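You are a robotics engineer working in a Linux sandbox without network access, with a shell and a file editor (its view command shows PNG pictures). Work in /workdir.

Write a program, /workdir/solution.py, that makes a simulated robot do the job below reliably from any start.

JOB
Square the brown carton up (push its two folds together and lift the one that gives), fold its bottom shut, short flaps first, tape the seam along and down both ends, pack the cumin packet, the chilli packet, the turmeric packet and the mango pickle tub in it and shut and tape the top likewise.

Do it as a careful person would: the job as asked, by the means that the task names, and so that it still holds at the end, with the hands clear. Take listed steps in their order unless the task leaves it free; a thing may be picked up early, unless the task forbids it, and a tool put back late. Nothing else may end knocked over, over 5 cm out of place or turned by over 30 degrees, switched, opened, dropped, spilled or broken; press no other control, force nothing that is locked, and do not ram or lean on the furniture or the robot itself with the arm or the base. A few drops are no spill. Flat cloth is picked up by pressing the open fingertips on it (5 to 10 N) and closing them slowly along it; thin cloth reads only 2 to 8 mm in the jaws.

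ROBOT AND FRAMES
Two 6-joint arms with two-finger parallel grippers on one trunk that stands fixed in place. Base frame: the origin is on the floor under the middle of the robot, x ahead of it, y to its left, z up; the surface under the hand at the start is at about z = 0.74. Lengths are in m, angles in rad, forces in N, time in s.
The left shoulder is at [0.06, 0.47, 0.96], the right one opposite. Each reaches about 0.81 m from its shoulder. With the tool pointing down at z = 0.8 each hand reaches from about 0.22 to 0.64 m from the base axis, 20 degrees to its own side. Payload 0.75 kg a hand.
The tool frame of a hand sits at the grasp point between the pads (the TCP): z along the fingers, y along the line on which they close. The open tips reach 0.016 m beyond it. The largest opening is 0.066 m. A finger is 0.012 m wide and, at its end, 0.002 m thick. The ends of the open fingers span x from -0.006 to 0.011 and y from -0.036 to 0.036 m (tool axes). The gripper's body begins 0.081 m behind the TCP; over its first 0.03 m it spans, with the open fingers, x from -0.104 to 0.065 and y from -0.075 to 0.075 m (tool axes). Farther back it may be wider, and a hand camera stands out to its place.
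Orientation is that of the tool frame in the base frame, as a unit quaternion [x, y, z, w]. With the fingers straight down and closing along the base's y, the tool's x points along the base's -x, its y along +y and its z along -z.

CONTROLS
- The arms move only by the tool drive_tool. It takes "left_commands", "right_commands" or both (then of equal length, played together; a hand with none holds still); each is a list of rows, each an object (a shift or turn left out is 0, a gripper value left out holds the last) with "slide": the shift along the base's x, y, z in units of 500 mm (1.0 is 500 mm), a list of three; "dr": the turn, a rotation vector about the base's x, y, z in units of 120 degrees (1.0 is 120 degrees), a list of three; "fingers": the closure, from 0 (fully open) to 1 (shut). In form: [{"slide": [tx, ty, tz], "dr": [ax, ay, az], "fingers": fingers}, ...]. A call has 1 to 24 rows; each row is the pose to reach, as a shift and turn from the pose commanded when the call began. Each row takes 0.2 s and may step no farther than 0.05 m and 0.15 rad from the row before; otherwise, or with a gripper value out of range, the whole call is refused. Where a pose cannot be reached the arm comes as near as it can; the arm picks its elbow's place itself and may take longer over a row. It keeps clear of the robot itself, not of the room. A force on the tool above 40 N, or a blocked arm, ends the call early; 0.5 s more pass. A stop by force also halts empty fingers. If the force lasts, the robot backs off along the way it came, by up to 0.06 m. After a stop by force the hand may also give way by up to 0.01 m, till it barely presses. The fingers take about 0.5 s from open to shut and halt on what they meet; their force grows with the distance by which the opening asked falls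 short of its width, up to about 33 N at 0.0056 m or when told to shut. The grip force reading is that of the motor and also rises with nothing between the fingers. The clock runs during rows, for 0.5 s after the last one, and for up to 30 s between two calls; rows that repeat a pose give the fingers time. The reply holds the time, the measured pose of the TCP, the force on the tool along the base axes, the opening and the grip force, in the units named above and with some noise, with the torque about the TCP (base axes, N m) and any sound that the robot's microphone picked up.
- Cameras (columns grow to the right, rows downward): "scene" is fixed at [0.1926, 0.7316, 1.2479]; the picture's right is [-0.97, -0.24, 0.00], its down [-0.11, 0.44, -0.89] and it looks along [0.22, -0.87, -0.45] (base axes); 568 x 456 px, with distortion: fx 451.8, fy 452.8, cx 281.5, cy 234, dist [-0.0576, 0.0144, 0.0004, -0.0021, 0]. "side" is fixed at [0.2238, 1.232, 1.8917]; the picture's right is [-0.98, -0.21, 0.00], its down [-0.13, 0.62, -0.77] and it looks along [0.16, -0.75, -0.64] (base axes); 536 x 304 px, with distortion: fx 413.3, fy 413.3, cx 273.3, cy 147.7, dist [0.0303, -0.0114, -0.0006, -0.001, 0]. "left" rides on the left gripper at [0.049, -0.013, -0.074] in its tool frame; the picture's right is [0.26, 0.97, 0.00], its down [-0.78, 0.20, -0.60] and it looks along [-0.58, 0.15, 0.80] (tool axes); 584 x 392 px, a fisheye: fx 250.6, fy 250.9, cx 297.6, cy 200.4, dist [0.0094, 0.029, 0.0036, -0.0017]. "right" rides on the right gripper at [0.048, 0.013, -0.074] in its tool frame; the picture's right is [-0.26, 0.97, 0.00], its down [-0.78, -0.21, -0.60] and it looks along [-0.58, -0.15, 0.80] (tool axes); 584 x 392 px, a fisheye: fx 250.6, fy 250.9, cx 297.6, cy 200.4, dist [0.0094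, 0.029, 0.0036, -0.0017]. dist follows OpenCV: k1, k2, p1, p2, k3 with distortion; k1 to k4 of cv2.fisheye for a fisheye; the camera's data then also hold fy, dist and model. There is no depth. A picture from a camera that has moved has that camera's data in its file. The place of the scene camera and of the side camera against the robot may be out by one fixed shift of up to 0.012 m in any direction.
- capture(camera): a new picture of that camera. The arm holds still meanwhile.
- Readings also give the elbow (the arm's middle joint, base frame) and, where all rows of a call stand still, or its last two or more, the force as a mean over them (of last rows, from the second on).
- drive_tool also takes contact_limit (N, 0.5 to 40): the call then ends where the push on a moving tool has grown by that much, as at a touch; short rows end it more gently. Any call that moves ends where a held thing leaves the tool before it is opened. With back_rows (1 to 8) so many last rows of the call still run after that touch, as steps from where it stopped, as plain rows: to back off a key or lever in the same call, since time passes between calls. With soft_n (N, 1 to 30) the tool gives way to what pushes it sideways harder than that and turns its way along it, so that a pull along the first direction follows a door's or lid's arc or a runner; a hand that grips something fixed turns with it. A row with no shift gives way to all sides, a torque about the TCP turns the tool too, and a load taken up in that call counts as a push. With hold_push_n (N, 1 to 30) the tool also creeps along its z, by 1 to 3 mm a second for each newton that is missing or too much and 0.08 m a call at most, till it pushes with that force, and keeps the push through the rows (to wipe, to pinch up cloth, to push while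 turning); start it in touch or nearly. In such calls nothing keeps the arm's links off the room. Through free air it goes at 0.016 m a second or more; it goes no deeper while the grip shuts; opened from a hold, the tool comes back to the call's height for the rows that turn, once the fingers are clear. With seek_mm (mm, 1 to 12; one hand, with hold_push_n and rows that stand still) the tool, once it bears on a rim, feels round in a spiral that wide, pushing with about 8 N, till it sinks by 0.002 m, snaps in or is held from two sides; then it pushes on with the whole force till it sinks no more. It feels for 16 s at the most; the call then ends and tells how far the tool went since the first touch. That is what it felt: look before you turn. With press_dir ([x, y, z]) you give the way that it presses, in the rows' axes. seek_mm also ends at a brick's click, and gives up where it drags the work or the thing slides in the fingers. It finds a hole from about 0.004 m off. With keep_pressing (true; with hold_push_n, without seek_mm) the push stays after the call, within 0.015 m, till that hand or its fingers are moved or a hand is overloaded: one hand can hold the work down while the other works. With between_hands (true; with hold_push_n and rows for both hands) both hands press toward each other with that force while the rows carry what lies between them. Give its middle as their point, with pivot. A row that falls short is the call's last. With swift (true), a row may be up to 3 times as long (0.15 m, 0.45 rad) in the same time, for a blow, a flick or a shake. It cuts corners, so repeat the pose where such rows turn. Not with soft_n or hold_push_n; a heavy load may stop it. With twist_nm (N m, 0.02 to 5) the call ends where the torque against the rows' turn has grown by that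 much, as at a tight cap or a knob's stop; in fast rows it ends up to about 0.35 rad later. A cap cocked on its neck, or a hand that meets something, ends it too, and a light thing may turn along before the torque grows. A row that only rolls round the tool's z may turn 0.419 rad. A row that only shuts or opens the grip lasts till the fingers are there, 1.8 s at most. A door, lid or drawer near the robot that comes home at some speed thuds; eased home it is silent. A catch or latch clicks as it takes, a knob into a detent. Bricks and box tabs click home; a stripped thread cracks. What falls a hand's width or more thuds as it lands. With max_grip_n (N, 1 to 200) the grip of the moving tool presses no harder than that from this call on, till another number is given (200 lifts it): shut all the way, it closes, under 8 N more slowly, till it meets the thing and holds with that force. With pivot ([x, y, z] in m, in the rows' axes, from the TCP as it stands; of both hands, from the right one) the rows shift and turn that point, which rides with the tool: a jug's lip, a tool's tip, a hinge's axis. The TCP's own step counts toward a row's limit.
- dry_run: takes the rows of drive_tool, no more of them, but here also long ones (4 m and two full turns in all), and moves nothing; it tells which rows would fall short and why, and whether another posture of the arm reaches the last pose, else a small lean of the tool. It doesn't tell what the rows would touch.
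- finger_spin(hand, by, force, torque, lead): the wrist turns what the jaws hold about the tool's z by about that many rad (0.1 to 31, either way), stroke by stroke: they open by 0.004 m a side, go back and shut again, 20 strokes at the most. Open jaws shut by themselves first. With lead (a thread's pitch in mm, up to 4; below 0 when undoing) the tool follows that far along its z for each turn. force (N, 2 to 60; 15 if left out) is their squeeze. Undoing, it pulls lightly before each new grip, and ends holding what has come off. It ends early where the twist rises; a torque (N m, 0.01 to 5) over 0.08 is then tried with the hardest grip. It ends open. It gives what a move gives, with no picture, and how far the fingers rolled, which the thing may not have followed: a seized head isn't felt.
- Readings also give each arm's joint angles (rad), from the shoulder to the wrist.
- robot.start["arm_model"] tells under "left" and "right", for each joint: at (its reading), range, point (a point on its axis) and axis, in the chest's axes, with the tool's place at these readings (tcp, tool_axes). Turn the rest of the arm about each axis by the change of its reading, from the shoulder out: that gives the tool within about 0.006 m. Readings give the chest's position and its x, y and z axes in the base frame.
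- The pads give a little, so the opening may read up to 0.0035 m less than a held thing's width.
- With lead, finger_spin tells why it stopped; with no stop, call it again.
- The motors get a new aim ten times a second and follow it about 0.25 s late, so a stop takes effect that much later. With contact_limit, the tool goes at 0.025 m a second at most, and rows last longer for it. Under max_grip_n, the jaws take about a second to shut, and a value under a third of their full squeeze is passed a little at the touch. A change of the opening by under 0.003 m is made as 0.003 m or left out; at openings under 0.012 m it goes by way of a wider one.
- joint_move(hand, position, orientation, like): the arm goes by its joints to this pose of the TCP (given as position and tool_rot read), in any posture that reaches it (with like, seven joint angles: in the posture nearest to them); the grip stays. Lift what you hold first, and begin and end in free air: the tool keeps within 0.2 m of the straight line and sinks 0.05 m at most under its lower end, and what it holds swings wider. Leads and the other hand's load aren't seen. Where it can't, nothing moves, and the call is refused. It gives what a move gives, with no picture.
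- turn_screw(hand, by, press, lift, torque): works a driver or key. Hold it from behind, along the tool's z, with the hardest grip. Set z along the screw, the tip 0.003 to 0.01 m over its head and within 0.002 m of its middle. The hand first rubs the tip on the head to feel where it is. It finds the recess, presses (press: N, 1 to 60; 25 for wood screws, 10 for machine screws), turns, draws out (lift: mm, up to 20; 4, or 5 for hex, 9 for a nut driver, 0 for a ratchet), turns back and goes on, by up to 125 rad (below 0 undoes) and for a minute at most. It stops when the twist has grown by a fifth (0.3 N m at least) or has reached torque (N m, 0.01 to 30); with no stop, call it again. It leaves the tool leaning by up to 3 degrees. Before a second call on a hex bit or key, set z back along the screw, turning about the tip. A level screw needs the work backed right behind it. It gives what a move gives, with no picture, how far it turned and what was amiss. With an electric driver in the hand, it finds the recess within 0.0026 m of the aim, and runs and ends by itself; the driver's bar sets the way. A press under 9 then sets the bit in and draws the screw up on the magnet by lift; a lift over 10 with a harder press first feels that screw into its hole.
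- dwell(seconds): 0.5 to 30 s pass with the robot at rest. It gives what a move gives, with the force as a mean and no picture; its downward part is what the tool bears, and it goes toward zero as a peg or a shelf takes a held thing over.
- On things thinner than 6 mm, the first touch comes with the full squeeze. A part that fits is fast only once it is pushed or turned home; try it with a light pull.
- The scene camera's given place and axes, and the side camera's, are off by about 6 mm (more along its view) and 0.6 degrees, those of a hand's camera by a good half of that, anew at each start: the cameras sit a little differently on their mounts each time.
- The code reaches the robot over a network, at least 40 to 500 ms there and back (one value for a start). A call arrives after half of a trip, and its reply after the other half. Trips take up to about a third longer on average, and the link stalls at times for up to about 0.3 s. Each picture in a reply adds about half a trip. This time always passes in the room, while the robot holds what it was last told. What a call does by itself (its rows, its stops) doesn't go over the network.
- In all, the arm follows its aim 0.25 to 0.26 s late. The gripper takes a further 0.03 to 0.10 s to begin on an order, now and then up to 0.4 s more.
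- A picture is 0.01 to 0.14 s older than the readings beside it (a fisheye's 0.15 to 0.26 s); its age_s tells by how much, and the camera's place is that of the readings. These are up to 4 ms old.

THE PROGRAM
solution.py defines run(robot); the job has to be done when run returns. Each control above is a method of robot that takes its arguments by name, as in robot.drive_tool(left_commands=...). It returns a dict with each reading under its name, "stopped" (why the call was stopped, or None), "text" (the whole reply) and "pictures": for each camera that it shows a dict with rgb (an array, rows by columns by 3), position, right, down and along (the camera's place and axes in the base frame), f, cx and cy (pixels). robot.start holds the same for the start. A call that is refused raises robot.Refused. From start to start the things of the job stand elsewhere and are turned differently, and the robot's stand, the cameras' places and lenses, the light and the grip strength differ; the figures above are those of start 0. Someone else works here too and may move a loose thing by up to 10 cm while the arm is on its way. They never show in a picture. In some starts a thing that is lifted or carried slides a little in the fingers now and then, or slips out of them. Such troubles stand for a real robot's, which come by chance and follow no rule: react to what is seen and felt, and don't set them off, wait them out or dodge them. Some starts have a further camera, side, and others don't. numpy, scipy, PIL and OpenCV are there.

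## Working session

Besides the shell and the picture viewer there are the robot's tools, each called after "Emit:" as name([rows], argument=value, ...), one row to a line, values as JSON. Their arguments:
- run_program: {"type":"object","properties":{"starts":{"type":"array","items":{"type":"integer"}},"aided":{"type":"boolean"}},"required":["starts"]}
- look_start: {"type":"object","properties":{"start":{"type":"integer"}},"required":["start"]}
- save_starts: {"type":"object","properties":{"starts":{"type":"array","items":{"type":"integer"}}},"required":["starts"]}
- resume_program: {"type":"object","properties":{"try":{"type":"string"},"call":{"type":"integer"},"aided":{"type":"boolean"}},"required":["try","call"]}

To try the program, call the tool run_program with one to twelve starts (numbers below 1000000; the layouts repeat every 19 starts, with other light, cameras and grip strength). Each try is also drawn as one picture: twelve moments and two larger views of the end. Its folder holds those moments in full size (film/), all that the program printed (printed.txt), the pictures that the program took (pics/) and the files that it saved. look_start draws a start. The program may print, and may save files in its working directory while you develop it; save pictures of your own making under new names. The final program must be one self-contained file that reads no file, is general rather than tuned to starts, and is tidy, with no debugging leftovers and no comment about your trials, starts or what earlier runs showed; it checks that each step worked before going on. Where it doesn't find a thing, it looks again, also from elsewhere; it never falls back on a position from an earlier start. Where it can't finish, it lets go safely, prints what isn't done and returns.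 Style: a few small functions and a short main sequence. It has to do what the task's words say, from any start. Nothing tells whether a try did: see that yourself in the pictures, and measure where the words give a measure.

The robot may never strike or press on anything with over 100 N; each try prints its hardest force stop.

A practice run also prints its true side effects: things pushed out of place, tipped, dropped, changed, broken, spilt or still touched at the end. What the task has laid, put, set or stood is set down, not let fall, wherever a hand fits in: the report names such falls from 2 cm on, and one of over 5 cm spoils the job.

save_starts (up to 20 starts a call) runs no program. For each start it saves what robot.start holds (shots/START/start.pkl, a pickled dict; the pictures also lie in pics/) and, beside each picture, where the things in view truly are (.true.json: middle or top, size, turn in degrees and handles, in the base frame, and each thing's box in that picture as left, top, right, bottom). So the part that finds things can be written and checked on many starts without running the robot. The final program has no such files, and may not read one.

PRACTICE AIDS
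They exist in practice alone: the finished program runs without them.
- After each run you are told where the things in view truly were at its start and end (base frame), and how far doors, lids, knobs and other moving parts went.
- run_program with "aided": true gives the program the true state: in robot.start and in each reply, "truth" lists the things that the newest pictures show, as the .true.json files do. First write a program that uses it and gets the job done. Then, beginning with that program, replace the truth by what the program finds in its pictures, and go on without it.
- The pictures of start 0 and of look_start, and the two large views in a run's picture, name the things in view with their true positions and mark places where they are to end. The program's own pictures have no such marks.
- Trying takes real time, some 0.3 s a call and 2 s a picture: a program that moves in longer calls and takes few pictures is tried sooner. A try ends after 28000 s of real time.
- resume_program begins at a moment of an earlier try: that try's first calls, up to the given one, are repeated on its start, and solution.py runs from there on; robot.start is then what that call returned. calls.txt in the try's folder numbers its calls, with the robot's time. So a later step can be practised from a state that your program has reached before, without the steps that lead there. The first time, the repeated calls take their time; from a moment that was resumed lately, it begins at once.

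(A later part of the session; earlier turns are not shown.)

```bash
cd /workdir; wc -l src/*.py; cat src/10_motion.py src/20_camera.py
```

```text
  378 src/10_motion.py
  165 src/20_camera.py
  280 src/30_things.py
  114 src/40_squaring.py
  105 src/50_closing.py
  182 src/60_taping.py
  198 src/70_packing.py
  147 src/80_job.py
 1569 total
from contextlib import suppress
from copy import copy
from functools import partial
from itertools import product

import cv2
import numpy as np
from scipy.linalg import block_diag
from scipy.spatial import cKDTree
from scipy.spatial.transform import Rotation

HANDS = ('left', 'right')
TABLE = 0.74
X, Y, Z = np.eye(3)


class Failed(Exception):
    """A step that could not be done."""


class Stopped(Failed):
    """A move that ended early: it was blocked, or the hand lost what it held."""


# ---------------------------------------------------------------- geometry

def unit(v):
    v = np.asarray(v, float)
    return v / np.linalg.norm(v, axis=-1, keepdims=True)


def turn(axis, degrees):
    return Rotation.from_rotvec(np.radians(degrees) * np.asarray(axis, float)).as_matrix()


def rotmat(v):
    return Rotation.from_rotvec(v).as_matrix()


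def rotvec(R):
    return Rotation.from_matrix(R).as_rotvec()


def frame(z, y):
    """Tool axes with the fingers along z, closing along y."""
    z = unit(z)
    y = unit(y - z * np.dot(y, z))
    return np.column_stack([np.cross(y, z), y, z])


def wrap(angle):
    return (angle + np.pi) % (2 * np.pi) - np.pi


# ---------------------------------------------------------------- arm model

SIDE = {'left': -1.0, 'right': 1.0}
UPPER, UPPER_BEND, FOREARM, HAND = 0.30585, 0.19595, 0.3, 0.1997
JOINT_LOW = np.array([-3.05, -1.81, 0.22, -3.05, -1.83, -3.05])
JOINT_HIGH = np.array([3.05, 1.22, 3.10, 3.05, 2.19, 3.05])
JOINT_STEP = np.array([0.08, 0.09, 0.1, 0.14, 0.13, 0.14])
JOINT_PLAY = np.array([0.0044, 0.012, 0.009, 0.003, 0.003, 0.005])
JOINT_SAG = np.array([0.0, 0.044, 0.023, 0.066, 0.054, 0.017])
JOINT_STIFFNESS = np.array([68.0, 220.0, 260.0, 120.0, 150.0, 40.0])

# The errors to be found for each hand: its camera's shift and turn on the mount, and the offsets of the joints.
BIAS = {'left': slice(0, 12), 'right': slice(12, 24)}
BIAS_SPREAD = np.repeat([0.003, 0.005, 0.02, 0.045] * 2, 3)


def shoulder(hand):
    return np.array([0.06, -0.47 * SIDE[hand], 0.96])


def about_z(a):
    c, s = np.cos(a), np.sin(a)
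    return np.array([[c, -s, 0], [s, c, 0], [0, 0, 1.0]])


def about_y(a):
    c, s = np.cos(a), np.sin(a)
    return np.array([[c, 0, s], [0, 1.0, 0], [-s, 0, c]])


def chain(hand, q):
    """Tool pose, and the axis and a point of each joint."""
    s, base = SIDE[hand], shoulder(hand)
    waist = about_z(s * q[0])
    elbow = base + UPPER * (waist @ about_y(q[1] + UPPER_BEND))[:, 2]
    forearm = waist @ about_y(q[1] + q[2])
    wrist = elbow + FOREARM * forearm[:, 2]
    rolled = forearm @ about_z(s * q[3])
    R = rolled @ about_y(q[4]) @ about_z(s * q[5])
    axes = np.array([s * Z, waist[:, 1], waist[:, 1], s * forearm[:, 2], rolled[:, 1], s * R[:, 2]])
    return wrist + HAND * R[:, 2], R, axes, np.array([base, base, elbow, wrist, wrist, wrist])


def joints_for(hand, p, R, like=None):
    """Joint angles for a tool pose (nearest to like), or None if it is too far."""
    s, w = SIDE[hand], p - HAND * R[:, 2] - shoulder(hand)
    heading, out = np.arctan2(w[1], w[0]), np.hypot(w[0], w[1])
    cosine = (w @ w - UPPER ** 2 - FOREARM ** 2) / (2 * UPPER * FOREARM)
    if abs(cosine) > 1:
        return None
    bend = np.arccos(cosine)
    lean = np.arctan2(out, w[2]) - np.arctan2(FOREARM * np.sin(bend), UPPER + FOREARM * cosine)
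    M = (about_z(heading) @ about_y(lean + bend)).T @ R
    roll, spin = np.arctan2(M[1, 2], M[0, 2]), np.arctan2(M[2, 1], -M[2, 0])
    pitch = np.arccos(np.clip(M[2, 2], -1, 1))
    arm = [s * heading, lean - UPPER_BEND, bend + UPPER_BEND]
    q = np.array(arm + [s * roll, pitch, s * spin])
    like = np.array(arm + [0, 0.3, 0]) if like is None else like
    return min((q, other_wrist(q)), key=lambda q: np.abs(q - like).sum())


def in_reach(hand, p, R):
    """The pose, drawn level toward the shoulder as far as the arm needs."""
    w = p - HAND * R[:, 2] - shoulder(hand)
    return p - unit(w * [1, 1, 0]) * max(0, np.hypot(*w[:2]) - np.sqrt(0.585 ** 2 - w[2] ** 2)), R


def other_wrist(q):
    return np.array([*q[:3], wrap(q[3] + np.pi), -q[4], wrap(q[5] + np.pi)])


def joint_margin(q):
    return -1.0 if q is None else np.minimum(q - JOINT_LOW, JOINT_HIGH - q).min()


def straightened(hand, a, b, count):
    """Postures from a to b in which the wrist's joints turn evenly and the tool keeps to a straight line."""
    path = np.linspace(a, b, count + 1)[1:]
    for q, wanted in zip(path, np.linspace(chain(hand, a)[0], chain(hand, b)[0], count + 1)[1:]):
        for _ in range(6):
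            p, _, axes, points = chain(hand, q)
            J = np.cross(axes[:3], p - points[:3])
            q[:3] += np.linalg.solve(J @ J.T + 0.002 * np.eye(3), J @ (wanted - p))
            q[:] = np.clip(q, JOINT_LOW + [0, 0, 0.2, 0, 0, 0], JOINT_HIGH)
    return path


def sag(hand, q):
    """How far the joints give under the hand's weight."""
    _, R, axes, points = chain(hand, q)
    weight_at = points[3] + 0.1 * R[:, 2] - 0.012 * R[:, 0]
    return JOINT_SAG * np.einsum('ij,ij->i', np.cross(weight_at - points, -Z), axes)


def give(hand, q, push, at):
    """How far the joints give when a point of the tool pushes with this force."""
    p, R, axes, points = chain(hand, q)
    return np.einsum('ij,ij->i', np.cross(p + R @ at - points, push), axes) / JOINT_STIFFNESS


class Arm:
    """Turns wanted tool poses into commands that allow for the joints' play and sag."""

    def __init__(self, hand, reply):
        self.hand, self.offset, self.shut = hand, np.zeros(6), False
        self.read(reply)
        self.play = np.zeros(6)
        self.carry()
        self.rest()

    def carry(self, weight=0.0, centre=0 * Z, tip=0 * Z):
        """Notes the weight in the hand, where it acts and with which point it pushes (tool axes)."""
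        self.weight, self.centre, self.tip = weight, centre, tip

    def droop(self, q):
        return sag(self.hand, q) - give(self.hand, q, self.weight * Z, self.centre)

    def read(self, reply):
        get = lambda key: np.array(reply[f'{self.hand}_{key}'], float)
        self.joints = np.delete(get('joint angles'), 2)
        self.p, self.R = chain(self.hand, self.joints + self.offset)[:2]
        self.force, self.opening, self.squeeze = get('force'), float(get('opening')), float(get('gripper_force'))

    def correct(self, offset):
        """Takes new errors of the joints' readings; the arm stays where it is."""
        self.q, self.offset = self.q + offset - self.offset, offset
        self.p, self.R = chain(self.hand, self.joints + offset)[:2]
        self.aim = (*self.pose_at(self.q)[:2], self.aim[2])

    def rest(self):
        """Takes the pose that is read as the wanted one."""
        self.shift, self.twist = np.zeros(3), np.eye(3)
        self.aim, self.q = (self.p, self.R, np.zeros(3)), self.joints + self.offset
        self.sent = chain(self.hand, self.joints - self.droop(self.q))[:2]

    def solve(self, p, R, like):
        q = joints_for(self.hand, p + self.shift, self.twist @ R, like)
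        if q is None:
            raise Failed(f'the {self.hand} hand cannot reach {np.round(p, 3)}')
        return q

    def rows_to(self, p, R):
        """How many rows the joints need for a short step."""
        return int(np.clip(np.ceil((np.abs(self.solve(p, R, self.q) - self.q) / JOINT_STEP).max() / 1.5), 1, 8))

    def command(self, p, R, push):
        self.aim, q = (p, R, push), self.solve(p, R, self.q)
        self.play = np.clip(self.play + 5 * (q - self.q), -JOINT_PLAY, JOINT_PLAY)
        self.q = q
        return chain(self.hand, q - self.offset + self.play - self.droop(q) + give(self.hand, q, push, self.tip))[:2]

    def posture(self, p, R, bend):
        """Joint angles for a pose, the wrist bent to the side that bend's sign gives."""
        q = self.solve(p, R, self.q)
        return other_wrist(q) if q[4] * bend < 0 else q

    def pose_at(self, q):
        p, R = chain(self.hand, q)[:2]
        return p - self.shift, self.twist.T @ R, np.zeros(3)

    def learn(self):
        """Takes what a move through free air fell short into the next commands."""
        if np.linalg.norm(self.aim[0] - self.p) > 0.022:
            raise Stopped(f'something was in the way of the {self.hand} hand')
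        self.shift = np.clip(self.shift + self.aim[0] - self.p, -0.03, 0.03)
        self.twist = rotmat(np.clip(rotvec(self.aim[1] @ self.R.T @ self.twist), -0.12, 0.12))
        q = joints_for(self.hand, self.aim[0] + self.shift, self.twist @ self.aim[1], self.q)
        self.q = self.q if q is None else q


class Rig:
    """Both arms and the cameras."""

    def __init__(self, robot):
        self.robot, self.reply, self.heard = robot, robot.start, ''
        self.arm = {hand: Arm(hand, robot.start) for hand in HANDS}
        self.whites = {hand: [] for hand in HANDS}
        self.bias, self.certainty = np.zeros(len(BIAS_SPREAD)), np.diag(BIAS_SPREAD ** -2.0)

    def calibrate(self, bias, certainty):
        self.bias, self.certainty = bias, certainty
        for hand, arm in self.arm.items():
            arm.correct(bias[BIAS[hand]][6:])

    def take(self, reply):
        self.reply = reply
        for arm in self.arm.values():
            arm.read(reply)

    def send(self, poses, fingers, options):
        rows = {}
        for hand, path in poses.items():
            p0, R0 = self.arm[hand].sent
            rows[f'{hand}_commands'] = [dict(slide=((p - p0) / 0.5).tolist(), dr=(rotvec(R @ R0.T) / np.radians(120)).tolist())
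                                        for p, R in path]
            if hand in fingers:
                closures = np.atleast_1d(fingers[hand])
                self.arm[hand].shut = closures[-1] == 1
                for row, closure in zip(rows[f'{hand}_commands'], np.linspace(closures[0], closures[-1], len(path))):
                    row['fingers'] = float(closure)
        self.take(self.robot.drive_tool(**rows, **options))
        self.heard += self.reply['text'].partition('heard:')[2].split('\n')[0]
        for hand, path in poses.items():
            self.arm[hand].sent = path[-1]

    def follow(self, paths, fingers={}, free=True, **options):
        """Plays equally long lists of close poses; free tells that they end in free air."""
        poses = {hand: [] for hand in paths}
        for k in range(len(next(iter(paths.values())))):
            count = max(self.arm[hand].rows_to(*path[k][:2]) for hand, path in paths.items())
            for hand, path in paths.items():
                poses[hand] += [self.arm[hand].command(*pose) for pose in between(self.arm[hand].aim, path[k], count)]
        poses = subdivide(poses, {hand: self.arm[hand].sent for hand in poses})
        for k in range(0, len(next(iter(poses.values()))), 24):
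            self.send({hand: path[k:k + 24] for hand, path in poses.items()}, fingers, options)
            if self.reply['stopped']:
                for hand in poses:
                    self.arm[hand].rest()
                raise Stopped(self.reply['stopped'])
        for hand in paths if free else ():
            self.arm[hand].learn()

    def move(self, left=None, right=None, fingers={}, step=0.035, spin=0.11, **options):
        """Straight moves through poses (position, axes[, push]); None keeps the last; two hands go in step."""
        ways = {hand: way for hand, way in zip(HANDS, (left, right)) if way}
        last = {hand: self.arm[hand].aim for hand in ways}
        paths = {hand: [] for hand in ways}
        for k in range(max(map(len, ways.values()))):
            goal = {hand: [old if new is None else np.asarray(new, float)
                           for old, new in zip(last[hand], (*way[min(k, len(way) - 1)], np.zeros(3)))]
                    for hand, way in ways.items()}
            count = max(steps_between(last[hand], goal[hand], step, spin) for hand in ways)
            for hand in ways:
                paths[hand] += between(last[hand], goal[hand], count)
            last = goal
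        self.follow(paths, fingers, **options)

    def travel(self, left=None, right=None, fingers={}, **options):
        """Like move, but the wrist's joints turn evenly: for changes of posture in free air."""
        ways = {hand: way for hand, way in zip(HANDS, (left, right)) if way}
        last = {hand: self.arm[hand].q for hand in ways}
        paths = {hand: [] for hand in ways}
        for k in range(max(map(len, ways.values()))):
            goal = {hand: self.arm[hand].posture(*way[min(k, len(way) - 1)][:2], last[hand][4]) for hand, way in ways.items()}
            count = max(1, *(int(np.ceil((np.abs(goal[hand] - last[hand]) / JOINT_STEP).max())) for hand in ways))
            for hand in ways:
                paths[hand] += [self.arm[hand].pose_at(q) for q in straightened(hand, last[hand], goal[hand], count)]
            last = goal
        self.follow(paths, fingers, **options)

    def go(self, hand, *way, fingers=None, **options):
        self.move(**{hand: way or [(None, None)]}, fingers={} if fingers is None else {hand: fingers}, **options)

    def look(self, hand):
        return Camera(self.robot.capture(camera=hand)['pictures'][hand], hand, self.arm[hand].joints, self.bias, self.whites[hand])


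def steps_between(a, b, step, spin):
    far = max(np.linalg.norm(b[0] - a[0]) / step, np.linalg.norm(rotvec(b[1] @ a[1].T)) / spin,
              *(np.linalg.norm(new - old) / 5 for old, new in zip(a[2:], b[2:])))
    return max(1, int(np.ceil(far - 1e-6)))


def between(a, b, count):
    v = rotvec(b[1] @ a[1].T)
    return [(a[0] + (b[0] - a[0]) * t, rotmat(v * t) @ a[1], *(old + (new - old) * t for old, new in zip(a[2:], b[2:])))
            for t in np.arange(1, count + 1) / count]


def subdivide(paths, last):
    """Splits the rows that are longer than the controller takes."""
    out = {hand: [] for hand in paths}
    for k in range(len(next(iter(paths.values())))):
        count = max(steps_between(last[hand], path[k], 0.049, 0.147) for hand, path in paths.items())
        for hand, path in paths.items():
            out[hand] += between(last[hand], path[k], count)
        last = {hand: path[k] for hand, path in paths.items()}
    return out


def leaning(toward, degrees):
    """Tool axes with the fingers pointing down and so many degrees toward a level direction, the hand camera behind."""
    side = np.cross(Z, toward)
    return turn(side, -degrees) @ frame(-Z, side)


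def tip_at(point, R):
    """The pose with the middle of the fingertips at a point."""
    return np.asarray(point) - R @ [0.0025, 0, 0.016], R


def touching(point, R, normal, opening=0.0):
    """The pose in which the fingertips just touch a plane at a point."""
    return tip_at(point + normal * (np.abs(normal @ R[:, :2]) @ [0.0075, opening / 2 + 0.003]), R)


def both(pose, *steps):
    """The ways of the two hands through pose(hand, *step)."""
    return [[pose(hand, *step) for step in steps] for hand in HANDS]


def park(rig, *hands):
    rig.travel(**{hand: [([0.30, -SIDE[hand] * 0.30, 1.04], leaning(X, 0))] for hand in hands}, fingers={hand: 0 for hand in hands})


def draw_back(rig, hand, height):
    """Draws a hand back along its fingers and lifts it to a height at least."""
    arm = rig.arm[hand]
    back = arm.p - arm.R[:, 2] * 0.04
    rig.go(hand, (back, arm.R), in_reach(hand, np.maximum(back, [-1, -1, height]), arm.R), free=False, step=0.02)


def withdraw(rig):
    """Eases both hands, lets go of what they hold and takes them clear."""
    fingers = {hand: 0 for hand, arm in rig.arm.items() if arm.opening > 0.001}
    with suppress(Stopped):
        rig.move(*[[(arm.p, None)] for arm in rig.arm.values()], fingers, free=False, max_grip_n=200)
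    for hand, arm in rig.arm.items():
        arm.carry()
        with suppress(Stopped):
            draw_back(rig, hand, 1.02)
        arm.rest()


# ---------------------------------------------------------------- pictures

class Camera:
    """A picture of a hand's fisheye camera; tint holds how much warmer and greener than the table each pixel is.

    whites collects the table's colour in all pictures of this camera."""

    def __init__(self, picture, hand, joints, bias, whites):
        self.hand, self.joints = hand, joints
        axes = Rotation.from_matrix(np.column_stack([picture[k] for k in ('right', 'down', 'along')])).as_matrix()
        p, R = chain(hand, joints)[:2]
        self.mount = R.T @ (picture['position'] - p), R.T @ axes
        self.p, self.R = self.pose(bias)
        self.f, self.centre = np.array([picture['f'], picture['fy']]), np.array([picture['cx'], picture['cy']])
        self.lens = [*picture['dist'][::-1], 1]
        smooth = cv2.GaussianBlur(picture['rgb'].astype(np.float32), (0, 0), 0.7)
        self.light, tint = smooth.max(2), np.log(smooth + 4) @ [[1, -1], [0, 2], [-1, -1]] - 0.14
        table = self.sample(np.dstack([tint, self.light]), grid((0.23, 0.68), (-0.2, 0.35), TABLE, 0.01)).reshape(-1, 3)
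        bare = table[(table[:, 2] > 50) & (np.abs(table[:, :2]) < [0.25, 0.15]).all(1), :2]
        if len(bare) > 100:
            whites.append(np.median(bare[bare[:, 0] < np.percentile(bare[:, 0], 20) + 0.08], 0))
        self.tint = tint - np.median(whites or [0], 0)

    def pose(self, bias):
        own = bias[BIAS[self.hand]]
        p, R = chain(self.hand, self.joints + own[6:])[:2]
        return p + R @ (self.mount[0] + own[:3]), R @ rotmat(own[3:6]) @ self.mount[1]

    def slack(self, bias):
        """How the camera shifts and turns with each of the errors."""
        p, R = self.pose(bias)
        poses = [self.pose(bias + step) for step in 1e-5 * np.eye(len(bias))]
        return np.array([[*(q - p), *rotvec(Q @ R.T)] for q, Q in poses]).T / 1e-5

    def project(self, points):
        local = (np.asarray(points, float) - self.p) @ self.R
        r = np.hypot(local[..., 0], local[..., 1]) + 1e-12
        angle = np.arctan2(r, local[..., 2])
        return local[..., :2] * (angle * np.polyval(self.lens, np.minimum(angle ** 2, 3)) / r)[..., None] * self.f + self.centre

    def sample(self, image, points):
        """What an image holds where a list or grid of points shows; zero beyond its border."""
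        pixels = self.project(points).astype(np.float32)
        values = cv2.remap(np.float32(image), pixels.reshape(-1, pixels.shape[-2], 2), None, cv2.INTER_LINEAR)
        return values.reshape(pixels.shape[:-1] + image.shape[2:])


def grid(x, y, z, step):
    return np.stack(np.broadcast_arrays(np.arange(*x, step), np.arange(*y, step)[:, None], z), -1)


class Outline:
    """The patches of one tint in a picture and their border; dark pixels, such as the fingers, tell nothing."""

    def __init__(self, camera, tint, convex=False):
        low, high = np.transpose(tint)
        likeness = np.minimum(np.minimum(camera.tint - low, high - camera.tint).min(2) / 0.15, (camera.light - 14) / 8)
        inside = cv2.medianBlur(np.uint8(likeness > 0), 3)
        for border in cv2.findContours(inside, cv2.RETR_EXTERNAL, cv2.CHAIN_APPROX_SIMPLE)[0]:
            cv2.fillPoly(inside, [cv2.convexHull(border) if convex else border], 1)
        self.camera, self.vote = camera, np.where(inside, 1, np.where(camera.light > 48, -1, 0))
        self.clear = cv2.erode(np.uint8(self.vote != 0), np.ones((7, 7), np.uint8), borderValue=0)
        rows, columns = np.nonzero(inside & self.clear > cv2.erode(inside, np.ones((3, 3), np.uint8)))
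        soft = cv2.GaussianBlur(np.clip(likeness, -1, 1), (0, 0), 1.2)
        slope = np.column_stack([cv2.Sobel(soft, cv2.CV_64F, *d)[rows, columns] / 8 for d in ((1, 0), (0, 1))])
        steep = np.linalg.norm(slope, axis=1)
        keep = steep > 0.1
        self.normals = -slope[keep] / steep[keep, None]
        beyond = np.clip(soft[rows, columns][keep] / steep[keep], -1.5, 1.5)
        self.points = np.column_stack([columns, rows])[keep] + self.normals * beyond[:, None]

    def match(self, pixels, normals, gate):
        """For each pixel the nearest border point that faces the same way, and whether it lies within the gate."""
        if not len(self.points):
            return pixels, np.zeros(len(pixels), bool)
        far, index = cKDTree(np.hstack([self.points, self.normals * gate * 2])).query(np.hstack([pixels, normals * gate * 2]))
        return self.points[index], far < gate


# ---------------------------------------------------------------- fitting shapes made of blocks

# How far a camera may be from its reckoned pose: in a view from afar, and where a thing is to be found against the hand itself.
WOBBLE = np.repeat([0.0012, 0.004], 3)
CLOSE = np.array([1e-5, 1e-5, 0.005, 4e-5, 4e-5, 4e-5])


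def block(centre, axes, size):
    """A block as a 3 x 4 array: its half edges and its centre."""
    return np.column_stack([np.asarray(axes) * np.asarray(size) / 2, centre])


def placed(blocks, p, R):
    return R @ blocks + np.outer(p, [0, 0, 0, 1])


def struck(blocks, origin, points):
    """Whether the rays from origin through the points meet a block."""
    inverse = np.linalg.inv(blocks[:, :, :3])
    start = np.einsum('bij,bj->bi', inverse, origin - blocks[:, :, 3])[:, None]
    way = (points - origin) @ inverse.transpose(0, 2, 1) + 1e-12
    near, far = (-np.sign(way) - start) / way, (np.sign(way) - start) / way
    return (np.maximum(near.max(2), 0) < far.min(2)).any(0)


def silhouette(blocks, origin):
    """Points of the blocks' outline as seen from origin: block, place on it, and outward direction."""
    index, spots, along = [], [], []
    for b, axis, one, other in product(range(len(blocks)), range(3), (-1, 1), (-1, 1)):
        count = int(np.linalg.norm(blocks[b, :, axis]) / 0.003)
        spots += [[*np.roll([t, one, other], axis), 1] for t in (np.arange(count) * 2 + 1) / max(count, 1) - 1]
        index, along = index + [b] * count, along + [blocks[b, :, axis]] * count
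    index, spots = np.array(index), np.array(spots)
    points = np.einsum('nij,nj->ni', blocks[index], spots)
    side = unit(np.cross(points - origin, along))
    free = [sum(struck(blocks, origin, points + side * s * d) for d in (0.0004, 0.004)) == 0 for s in (1, -1)]
    keep = free[0] != free[1]
    return index[keep], spots[keep], (side * np.where(free[0], 1, -1)[:, None])[keep]


def misfit(outline, blocks, changes, gate):
    """How far the blocks' outline lies from the picture's, and how that changes with the shape and the camera."""
    camera = outline.camera
    index, spots, side = silhouette(blocks, camera.p)
    points = np.einsum('nij,nj->ni', blocks[index], spots)
    pixels = camera.project(points)
    slope = (camera.project(points[:, None] + 1e-4 * np.eye(3)) - pixels[:, None]) / 1e-4
    along = np.einsum('ni,nij->nj', np.cross(side, points - camera.p), slope)
    normals = unit(along[:, ::-1] * [1, -1])
    normals *= np.sign(np.einsum('ni,nij,nj->n', side, slope, normals))[:, None]
    found, near = outline.match(pixels, normals, gate)
    pull = np.einsum('nij,nj->ni', slope, normals)
    by_shape = np.einsum('ni,knij,nj->nk', pull, changes[:, index], spots)
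    by_camera = -np.hstack([pull, np.cross(points - camera.p, pull)])
    in_view = near | (camera.sample(outline.clear, points) > 0.5)
    return ((found - pixels) * normals).sum(1)[near], by_shape[near], by_camera[near], in_view.sum()


def fit(rig, shape, guess, spread, outlines, wobble=WOBBLE, learn=False):
    """Fits shape(values) to outlines; gives the values and the share of the shape's outline that was found."""
    guess, spread = np.asarray(guess, float), np.asarray(spread, float)
    n, m = len(guess), len(guess) + len(rig.bias)
    start = np.concatenate([guess, rig.bias, np.zeros(6 * len(outlines))])
    prior = block_diag(np.diag(spread ** -2), rig.certainty, *[np.diag(wobble ** -2)] * len(outlines))
    x, slacks = start.copy(), [outline.camera.slack(rig.bias) * learn for outline in outlines]
    for gate in (24, 16, 11, 8, 6, 4, 3, 3):
        blocks = shape(x[:n])
        changes = np.array([(shape(x[:n] + step) - blocks) / step.sum() for step in np.diag(spread / 100)])
        rows, gaps, in_view = [], [], 0
        for k, outline in enumerate(outlines):
            (p, R), own = outline.camera.pose(x[n:m]), x[m:].reshape(-1, 6)[k]
            outline.camera.p, outline.camera.R = p + own[:3], rotmat(own[3:]) @ R
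            gap, by_shape, by_camera, count = misfit(outline, blocks, changes, gate)
            rows.append(np.hstack([by_shape, by_camera @ slacks[k], np.kron(np.eye(len(outlines))[k], by_camera)]))
            gaps, in_view = gaps + [gap], in_view + count
        J, gap, step = np.vstack(rows), np.concatenate(gaps), x * 0
        for _ in range(4):
            weighted = J.T / (max(gate / 2, 2) ** 2 + 9 * (gap - J @ step) ** 2)
            certainty = weighted @ J + prior
            step = np.linalg.solve(certainty, weighted @ gap + prior @ (start - x))
        x += step
    if learn:
        rig.calibrate(x[n:m], np.linalg.inv(np.linalg.inv(certainty)[n:m, n:m]))
    return x[:n], len(gap) / max(in_view, 20)
```

```bash
cd /workdir; cat src/60_taping.py src/80_job.py
```

```text
# ---------------------------------------------------------------- the tape gun

# In the gun's own axes as it lies: x from the handle to the nose, z up.
GRIP, ROLLER, NOSE, BALANCE = np.array([[-0.045, -0.017, -0.007], [0.141, -0.051, 0], [0.15, -0.051, -0.029], [0.03, -0.005, -0.005]])
HOLD = frame(turn(Y, -38) @ -Z, -Y)
ROLLER_RADIUS, GUN_WEIGHT = 0.0115, 4.2
TAPE = np.array([*disc(0.036, 0.008, 0.0535, (-0.024, 0.024)), block([0.107, -0.0115, 0], turn(Z, -62), (0.101, 0.001, 0.048))])
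END = LENGTH / 2 + CARD + ROLLER_RADIUS


def tipped(gun, angle, back=0.0, yaw=0.0, up=0.0):
    """The hand on the handle of the gun, which is raised by an angle on its nose; the nose lies so far back from its place."""
    G = turn(Z, yaw) @ gun.axes @ turn(Y, angle)
    return gun.at(NOSE[0] - back, NOSE[1] + yaw * 0.0005, up) + G @ (gun.grip - NOSE), G @ gun.hold


def take_gun(rig, gun):
    """Raises the gun on its nose before it is lifted, so that it hangs from the fingers and doesn't turn in them."""
    gun.grip, gun.hold, middle = GRIP, HOLD, gun.middle
    rig.travel(None, [tipped(gun, 0, up=0.22)], fingers=dict(right=0))
    rig.go('right', tipped(gun, 0, up=0.08))
    if not recognise(rig, gun, [rig.look('right')], 1.1, wobble=WOBBLE / 100) or np.linalg.norm(gun.middle - middle) > 0.03:
        raise Stopped('the tape gun is not where it was')
    rig.go('right', tipped(gun, 0, up=0.04))
    rig.go('right', tipped(gun, 0), step=0.015)
    rig.go('right', fingers=1, free=False, max_grip_n=200)
    if not 0.012 < rig.arm['right'].opening < 0.03:
        raise Stopped('the tape gun was missed')
    rig.go('right', *[(*tipped(gun, *step), Z * 3) for step in ((10, 0.003), (25, 0.018), (40, 0.047), (55, 0.087, -6))], free=False)
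    rig.arm['right'].carry(GUN_WEIGHT, HOLD.T @ (BALANCE - GRIP), HOLD.T @ (ROLLER - GRIP))
    rig.go('right', tipped(gun, 66, 0.115, -30), tipped(gun, 76, 0.145, -55, 0.006), tipped(gun, 80, 0.16, -68, 0.11))


def put_gun(rig, gun, rest):
    """Lays the gun as rest lies: stands it on its nose and draws the handle back and down, since a steep gun jams if pushed ahead."""
    gun.moved(rest.middle, rest.yaw)
    rig.go('right', tipped(gun, 80, 0.15, -68, 0.11), tipped(gun, 76, 0.12, -55, 0.018))
    rig.go('right', tipped(gun, 72, 0.113, -48, 0.002), free=False, step=0.008)
    rig.arm['right'].carry(GUN_WEIGHT / 2)
    rig.go('right', *[tipped(gun, *step) for step in ((60, 0.116, -25), (42, 0.116, -4), (28, 0.06), (15, 0.015), (5, 0.002), (0,))],
           free=False, step=0.015)
    rig.arm['right'].carry()
    rig.go('right', fingers=0, free=False)
    rig.go('right', tipped(gun, 0, up=0.04), tipped(gun, 0, up=0.22), free=False)


def roll(rig, box, gun, *way, free=False, **options):
    """Takes the roller through steps, each (along, up, lean[, push forward, push down, wind, across]); gives where it is read to be.

    The roller drifts sideways where the arm is far out and where the hand is wound."""
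    def pose(along, up, lean, forward=0.0, down=0.0, wind=0.0, across=0.0):
        G = box.axes @ turn(Y, -lean) @ np.column_stack([-Z, X, -Y])
        drift = (along + 0.08) * (0.075 if box.upright else 0.03) - abs(wind) * 0.0009
        return origin + box.axes @ [along, across - drift, up] + G @ (gun.grip - ROLLER), G @ gun.hold @ turn(Z, wind), box.axes @ [forward, 0, -down]

    arm, origin = rig.arm['right'], box.at(z=0.003 + ROLLER_RADIUS)
    rig.go('right', *[pose(*step) for step in way], free=free, **options)
    return (arm.p + arm.R @ gun.hold.T @ (ROLLER - gun.grip) - origin) @ box.axes


def sight_gun(rig, gun):
    """Finds in the left camera how far the gun has turned and slid in the fingers; tells whether it was seen."""
    def seat(droop, ahead, above):
        return GRIP + [ahead, 0, above], turn(Y, -droop) @ HOLD

    def tape(values):
        grip, hold = seat(*values)
        return placed(TAPE, arm.p - arm.R @ hold.T @ grip, arm.R @ hold.T)

    arm, outlines = rig.arm['right'], [Outline(rig.look('left'), TINTS['tape'])]
    values, share = max((fit(rig, tape, [droop, 0, 0], [5, 0.008, 0.004], outlines) for droop in (0, 7, 14, -7)), key=lambda found: found[1])
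    if share > 0.6:
        gun.grip, gun.hold = seat(*values)
    return share > 0.6


def unwound(rig):
    """How often the tape was heard to unwind since it last snapped."""
    return rig.heard.split('snap')[-1].count('rip')


def winding(arm):
    """How far the hand is rolled against a wall: a weak grip bears the roller's push only once the handle has pried it open."""
    return np.clip(1.45 * (29.5 - arm.squeeze), 0, 14)


def tape_far_end(rig, box, gun):
    """Rolls up the far wall till the tape is heard to unwind, and on over the edge."""
    steer = partial(roll, rig, box, gun)
    for wind in winding(rig.arm['right']) + np.array([0, 4]):
        steer((END + 0.02, 0.04, 0, 0, 0, 0, -0.12))
        steer((END + 0.02, 0.025, 0), free=True)
        if not sight_gun(rig, gun):
            raise Stopped('the tape gun was not seen in the hand')
        steer((END + 0.022, -0.02, -8), (END + 0.022, -0.074, -8), (END + 0.018, -0.068, -8), free=True)
        steer((END + 0.012, -0.064, -8), free=True)
        rig.heard = ''
        steer((END - 0.003, -0.058, -8, wind / 6 - 6.5, -3, 0.8 * wind), (END - 0.003, -0.02, -8, wind / 6 - 7.5, -3, 1.2 * wind), step=0.004)
        if unwound(rig) > 1:
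            break
        steer((END + 0.02, -0.02, -8), (END + 0.02, 0.025, 0))
    else:
        raise Stopped('the tape did not take')
    steer((END - 0.005, -0.01, -8, -4, -3), step=0.004)
    for up in np.arange(0, 0.022, 0.004):
        if steer((END - 0.018, up, -6, -2, -2), step=0.005)[0] < END - 0.025:
            break
    if steer((END - 0.03, up, -5), (END - 0.032, -0.002, -4, 0, 8), (END - 0.075, -0.002, 3, 0, 10), step=0.008)[0] > END - 0.055:
        raise Stopped('the roller did not get over the far edge')
    if 'snap' in rig.heard:
        raise Stopped('the tape tore at the far edge')
    sight_gun(rig, gun)


def tape_near_end(rig, box, gun):
    """Rolls along the seam and down the near wall, and tips the blade onto the tape; tells whether the strip is in one piece.

    A gun that pries the fingers apart is pushed more gently, or its blade would meet the wall too soon."""
    steer, arm = partial(roll, rig, box, gun), rig.arm['right']
    steer((0.11 - END, -0.002, 10, 0, 10), (0.06 - END, -0.002, 25, 0, 8), (0.025 - END, 0, 52, 0, 6), (0.006 - END, 0, 57, 0, 5),
          step=0.008, spin=0.06)
    for out in (0.005, 0.012, 0.019):
        low = -0.04 - steer((-END - out, -0.006, 59, 0, 2), (-END - out, -0.02, 62), step=0.005)[2]
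        seated, wind = arm.opening, winding(arm)
        steer((-END - out, low, 64), (0.002 - END, low - 0.004, 66, 3.5, 0, -wind / 3), step=0.004)
        pried = (arm.opening - seated) / 0.0025
        push, wind = np.clip(6.3 - 3.2 * pried, 4, 6), wind * np.clip(1.35 - 0.8 * pried, 0.6, 1.2)
        reached = steer((0.002 - END, low - 0.009 - wind / 1000, 67, push - 0.5, 0, -0.8 * wind), (0.002 - END, -0.058, 67, push + 0.5, 0, -wind), step=0.004)
        if reached[2] < wind / 400 - 0.04:
            break
    else:
        raise Stopped('the roller did not get over the near edge')
    whole = 'snap' not in rig.heard and unwound(rig) > 7
    steer((0.002 - END, -0.056, 42, 4), (-0.028 - END, -0.052, 40), step=0.008, spin=0.05)
    steer((-0.038 - END, 0.05, 32), step=0.02)
    return whole


def tape_seam(rig, box, gun, rest):
    """Tapes the seam and lays the gun down as rest lies, also if the taping was stopped."""
    locate(rig, gun)
    park(rig, 'left')
    take_gun(rig, gun)
    try:
        hold_seam(rig, box)
        tape_far_end(rig, box, gun)
        hold_edge(rig, box)
        box.taped = tape_near_end(rig, box, gun)
    except Failed:
        draw_back(rig, 'right', TABLE + box.rim + 0.25)
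        raise
    finally:
        rig.go('left', (rig.arm['left'].p + box.axes @ [0, 0.02, 0.05], None), free=False)
        if rig.arm['right'].opening > 0.012:
            roll(rig, box, gun, (0, 0.09, 10, 0, 0, 0, -0.12), (0.06, 0.06, 0, 0, 0, 0, -0.2))
            put_gun(rig, gun, rest)


def tape_shows(camera, image, box, along, up):
    """How much more an image holds on the carton's middle than on the bare card on both sides of it."""
    spots = [[box.at(along, y + d, up) for d in np.linspace(-0.008, 0.008, 9)] for y in (-0.052, 0, 0.052)]
    return np.median(camera.sample(image, spots), 1) @ [-0.5, 1, -0.5]


def seam_is_taped(rig, box):
    rig.travel([viewpoint('left', box.at(), 35 - box.yaw, 50)], fingers=dict(left=0))
    camera = rig.look('left')
    return sum(tape_shows(camera, camera.tint[..., 0], box, along, 0.004) > 0.3 for along in np.linspace(-0.09, 0.09, 7)) > 4


def ends_are_taped(rig, box):
    """On the walls the tape looks warmer than the card or, where it mirrors the table, brighter."""
    def shows(camera, along):
        image = camera.tint[..., 0] + np.log(camera.light + 4)
        return max(tape_shows(camera, image, box, along, up) for up in (-0.028, -0.036)) > 0.13

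    wall = LENGTH / 2 + CARD
    rig.travel([viewpoint('left', box.at(-wall, 0, -0.02), 30 - box.yaw, 40, 0.2, aside=42)],
               [viewpoint('right', box.at(wall, 0, -0.02), 135 + box.yaw, 45, 0.18, aside=42)], fingers=dict(left=0, right=0))
    return shows(rig.look('left'), -wall) and shows(rig.look('right'), wall)


# ---------------------------------------------------------------- the job

PACKING_PLACE = np.array([0.305, 0, TABLE])


def ensure(rig, what, step, done, thing=None):
    """Repeats a step till it is seen to be done, with a fresh look at a thing after each try."""
    for _ in range(4):
        try:
            step()
        except Stopped as why:
            print(f'{what}: {why}')
            withdraw(rig)
        if thing:
            locate(rig, thing)
        if done():
            return
    raise Failed(f'could not {what}')


class Job:
    """The steps of the job. Places on the table are reckoned from where the tape gun lay."""

    def __init__(self, rig):
        self.rig, self.flat, self.gun = rig, LyingCarton(), Gun()
        self.box = self.home = None

    def place(self, x, left_of_gun, y=0.0):
        """A place on the table at x and y, or farther left to keep its distance from the gun."""
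        return np.array([x, max(self.home.middle[1] + left_of_gun, y), TABLE])

    def square(self):
        rig, flat = self.rig, self.flat
        calibrate(rig, flat)
        locate(rig, self.gun)
        self.home = copy(self.gun)
        goal = self.place(0.335, 0.332)

        def lies_ready():
            return np.linalg.norm(flat.middle - goal) < 0.015 and abs(flat.yaw) < 3.5

        def open_up():
            if not lies_ready():
                ensure(rig, 'slide the flat carton', lambda: slide_flat(rig, flat, goal), lies_ready, flat)
            square_up(rig, flat)

        ensure(rig, 'square the carton up', open_up, lambda: abs(flat.corner - 90) < 12, flat)
        self.box = Carton(goal, 90, upright=False)

        def stands():
            if not search(rig, self.box):
                return True
            locate(rig, flat)

        ensure(rig, 'stand the carton up', lambda: stand_up(rig, flat), stands)

    def bring(self, goal, yaw, near=0.02, straight=7):
        """Slides the standing carton by a long flap till it is near a place and a heading."""
        box = self.box

        def there():
            return np.linalg.norm(box.middle - goal) < near and abs(box.yaw - yaw) < straight

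        if not there():
            ensure(self.rig, 'move the carton', lambda: swing(self.rig, box, goal, (yaw - box.yaw + 135) % 180 - 135), there, box)

    def shut(self, pincher, start, end, yaw):
        rig, box = self.rig, self.box
        self.bring(start, 90, 0.04, 12)
        ensure(rig, 'fold the short flaps', lambda: fold_short_flaps(rig, box), lambda: min(box.flaps[1::2]) > 55, box)
        ensure(rig, 'fold the first long flap', lambda: fold_far_flap(rig, box, pincher), lambda: box.flaps[0] > 25, box)
        self.bring(end, yaw, 0.018, 5)
        ensure(rig, 'fold the long flaps', lambda: fold_long_flaps(rig, box), lambda: min(box.flaps) > 35, box)

    def tape(self, rest):
        rig, box = self.rig, self.box
        ensure(rig, 'tape the seam', lambda: tape_seam(rig, box, self.gun, rest),
               lambda: box.taped and seam_is_taped(rig, box) and ends_are_taped(rig, box), box)

    def shut_bottom(self):
        self.shut('right', self.place(0.325, 0.335), self.place(0.32, 0.21, -0.005), -20)

    def tape_bottom(self):
        aside = copy(self.home)
        aside.middle = aside.middle - Y * 0.03
        self.tape(aside)

    def turn_over(self):
        """The carton has the same outline either way up, but only its bottom is taped."""
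        rig, box = self.rig, self.box
        ensure(rig, 'turn the carton over', lambda: turn_over(rig, box, self.place(0.335, 0.3)), lambda: not seam_is_taped(rig, box), box)
        self.box = Carton(box.middle, box.yaw, upright=True)

    def pack_first(self, goods, *spot):
        """Packs the first of the goods that lie on the table."""
        rig, box, thing = self.rig, self.box, goods[0]
        self.bring(PACKING_PLACE, 90, 0.025, 8)
        ensure(rig, f'pack the {thing.name}', lambda: pack(rig, box, thing, goods[1:], self.gun, spot),
               lambda: np.isfinite(along_inside(rig, box, thing)), box)

    def pack(self):
        """The packets go side by side along the far wall, the outer ones first, and the tub to the near wall."""
        goods = [Packet('cumin packet'), Packet('chilli packet'), Packet('turmeric packet'), Tub('mango pickle tub')]
        self.pack_first(goods, 0.02, 0.044, True)
        self.pack_first(goods[1:], -0.02, 0.044, True)
        gap = np.mean([along_inside(self.rig, self.box, thing) for thing in goods[:2]])
        self.pack_first(goods[2:], np.clip(np.nan_to_num(gap), -0.018, 0.018), 0.045)
        self.pack_first(goods[3:], 0, -0.058)

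    def shut_top(self):
        self.shut('left', PACKING_PLACE, self.place(0.385, 0.21), -25)

    def tape_top(self):
        self.tape(self.home)

    def tidy(self):
        rig, gun, home = self.rig, self.gun, self.home

        def lies_home():
            return np.linalg.norm(gun.middle - home.middle) < 0.035 and np.trace(gun.axes.T @ home.axes) > 2.85

        def put_back():
            park(rig, 'left')
            take_gun(rig, gun)
            put_gun(rig, gun, home)

        locate(rig, gun)
        if not lies_home():
            ensure(rig, 'put the tape gun back', put_back, lies_home, gun)


STEPS = {'square the carton up': Job.square, 'fold the bottom shut': Job.shut_bottom, 'tape the bottom': Job.tape_bottom,
         'turn the carton over': Job.turn_over, 'pack the goods': Job.pack, 'fold the top shut': Job.shut_top,
         'tape the top': Job.tape_top, 'put the tape gun back': Job.tidy}


def run(robot):
    rig = Rig(robot)
    job, todo = Job(rig), list(STEPS)
    try:
        while todo:
            STEPS[todo[0]](job)
            todo.pop(0)
        park(rig, *HANDS)
    except (Failed, robot.Refused) as why:
        print(f'Stopped: {why}. Not done: {", ".join(todo)}.')
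        withdraw(rig)
```

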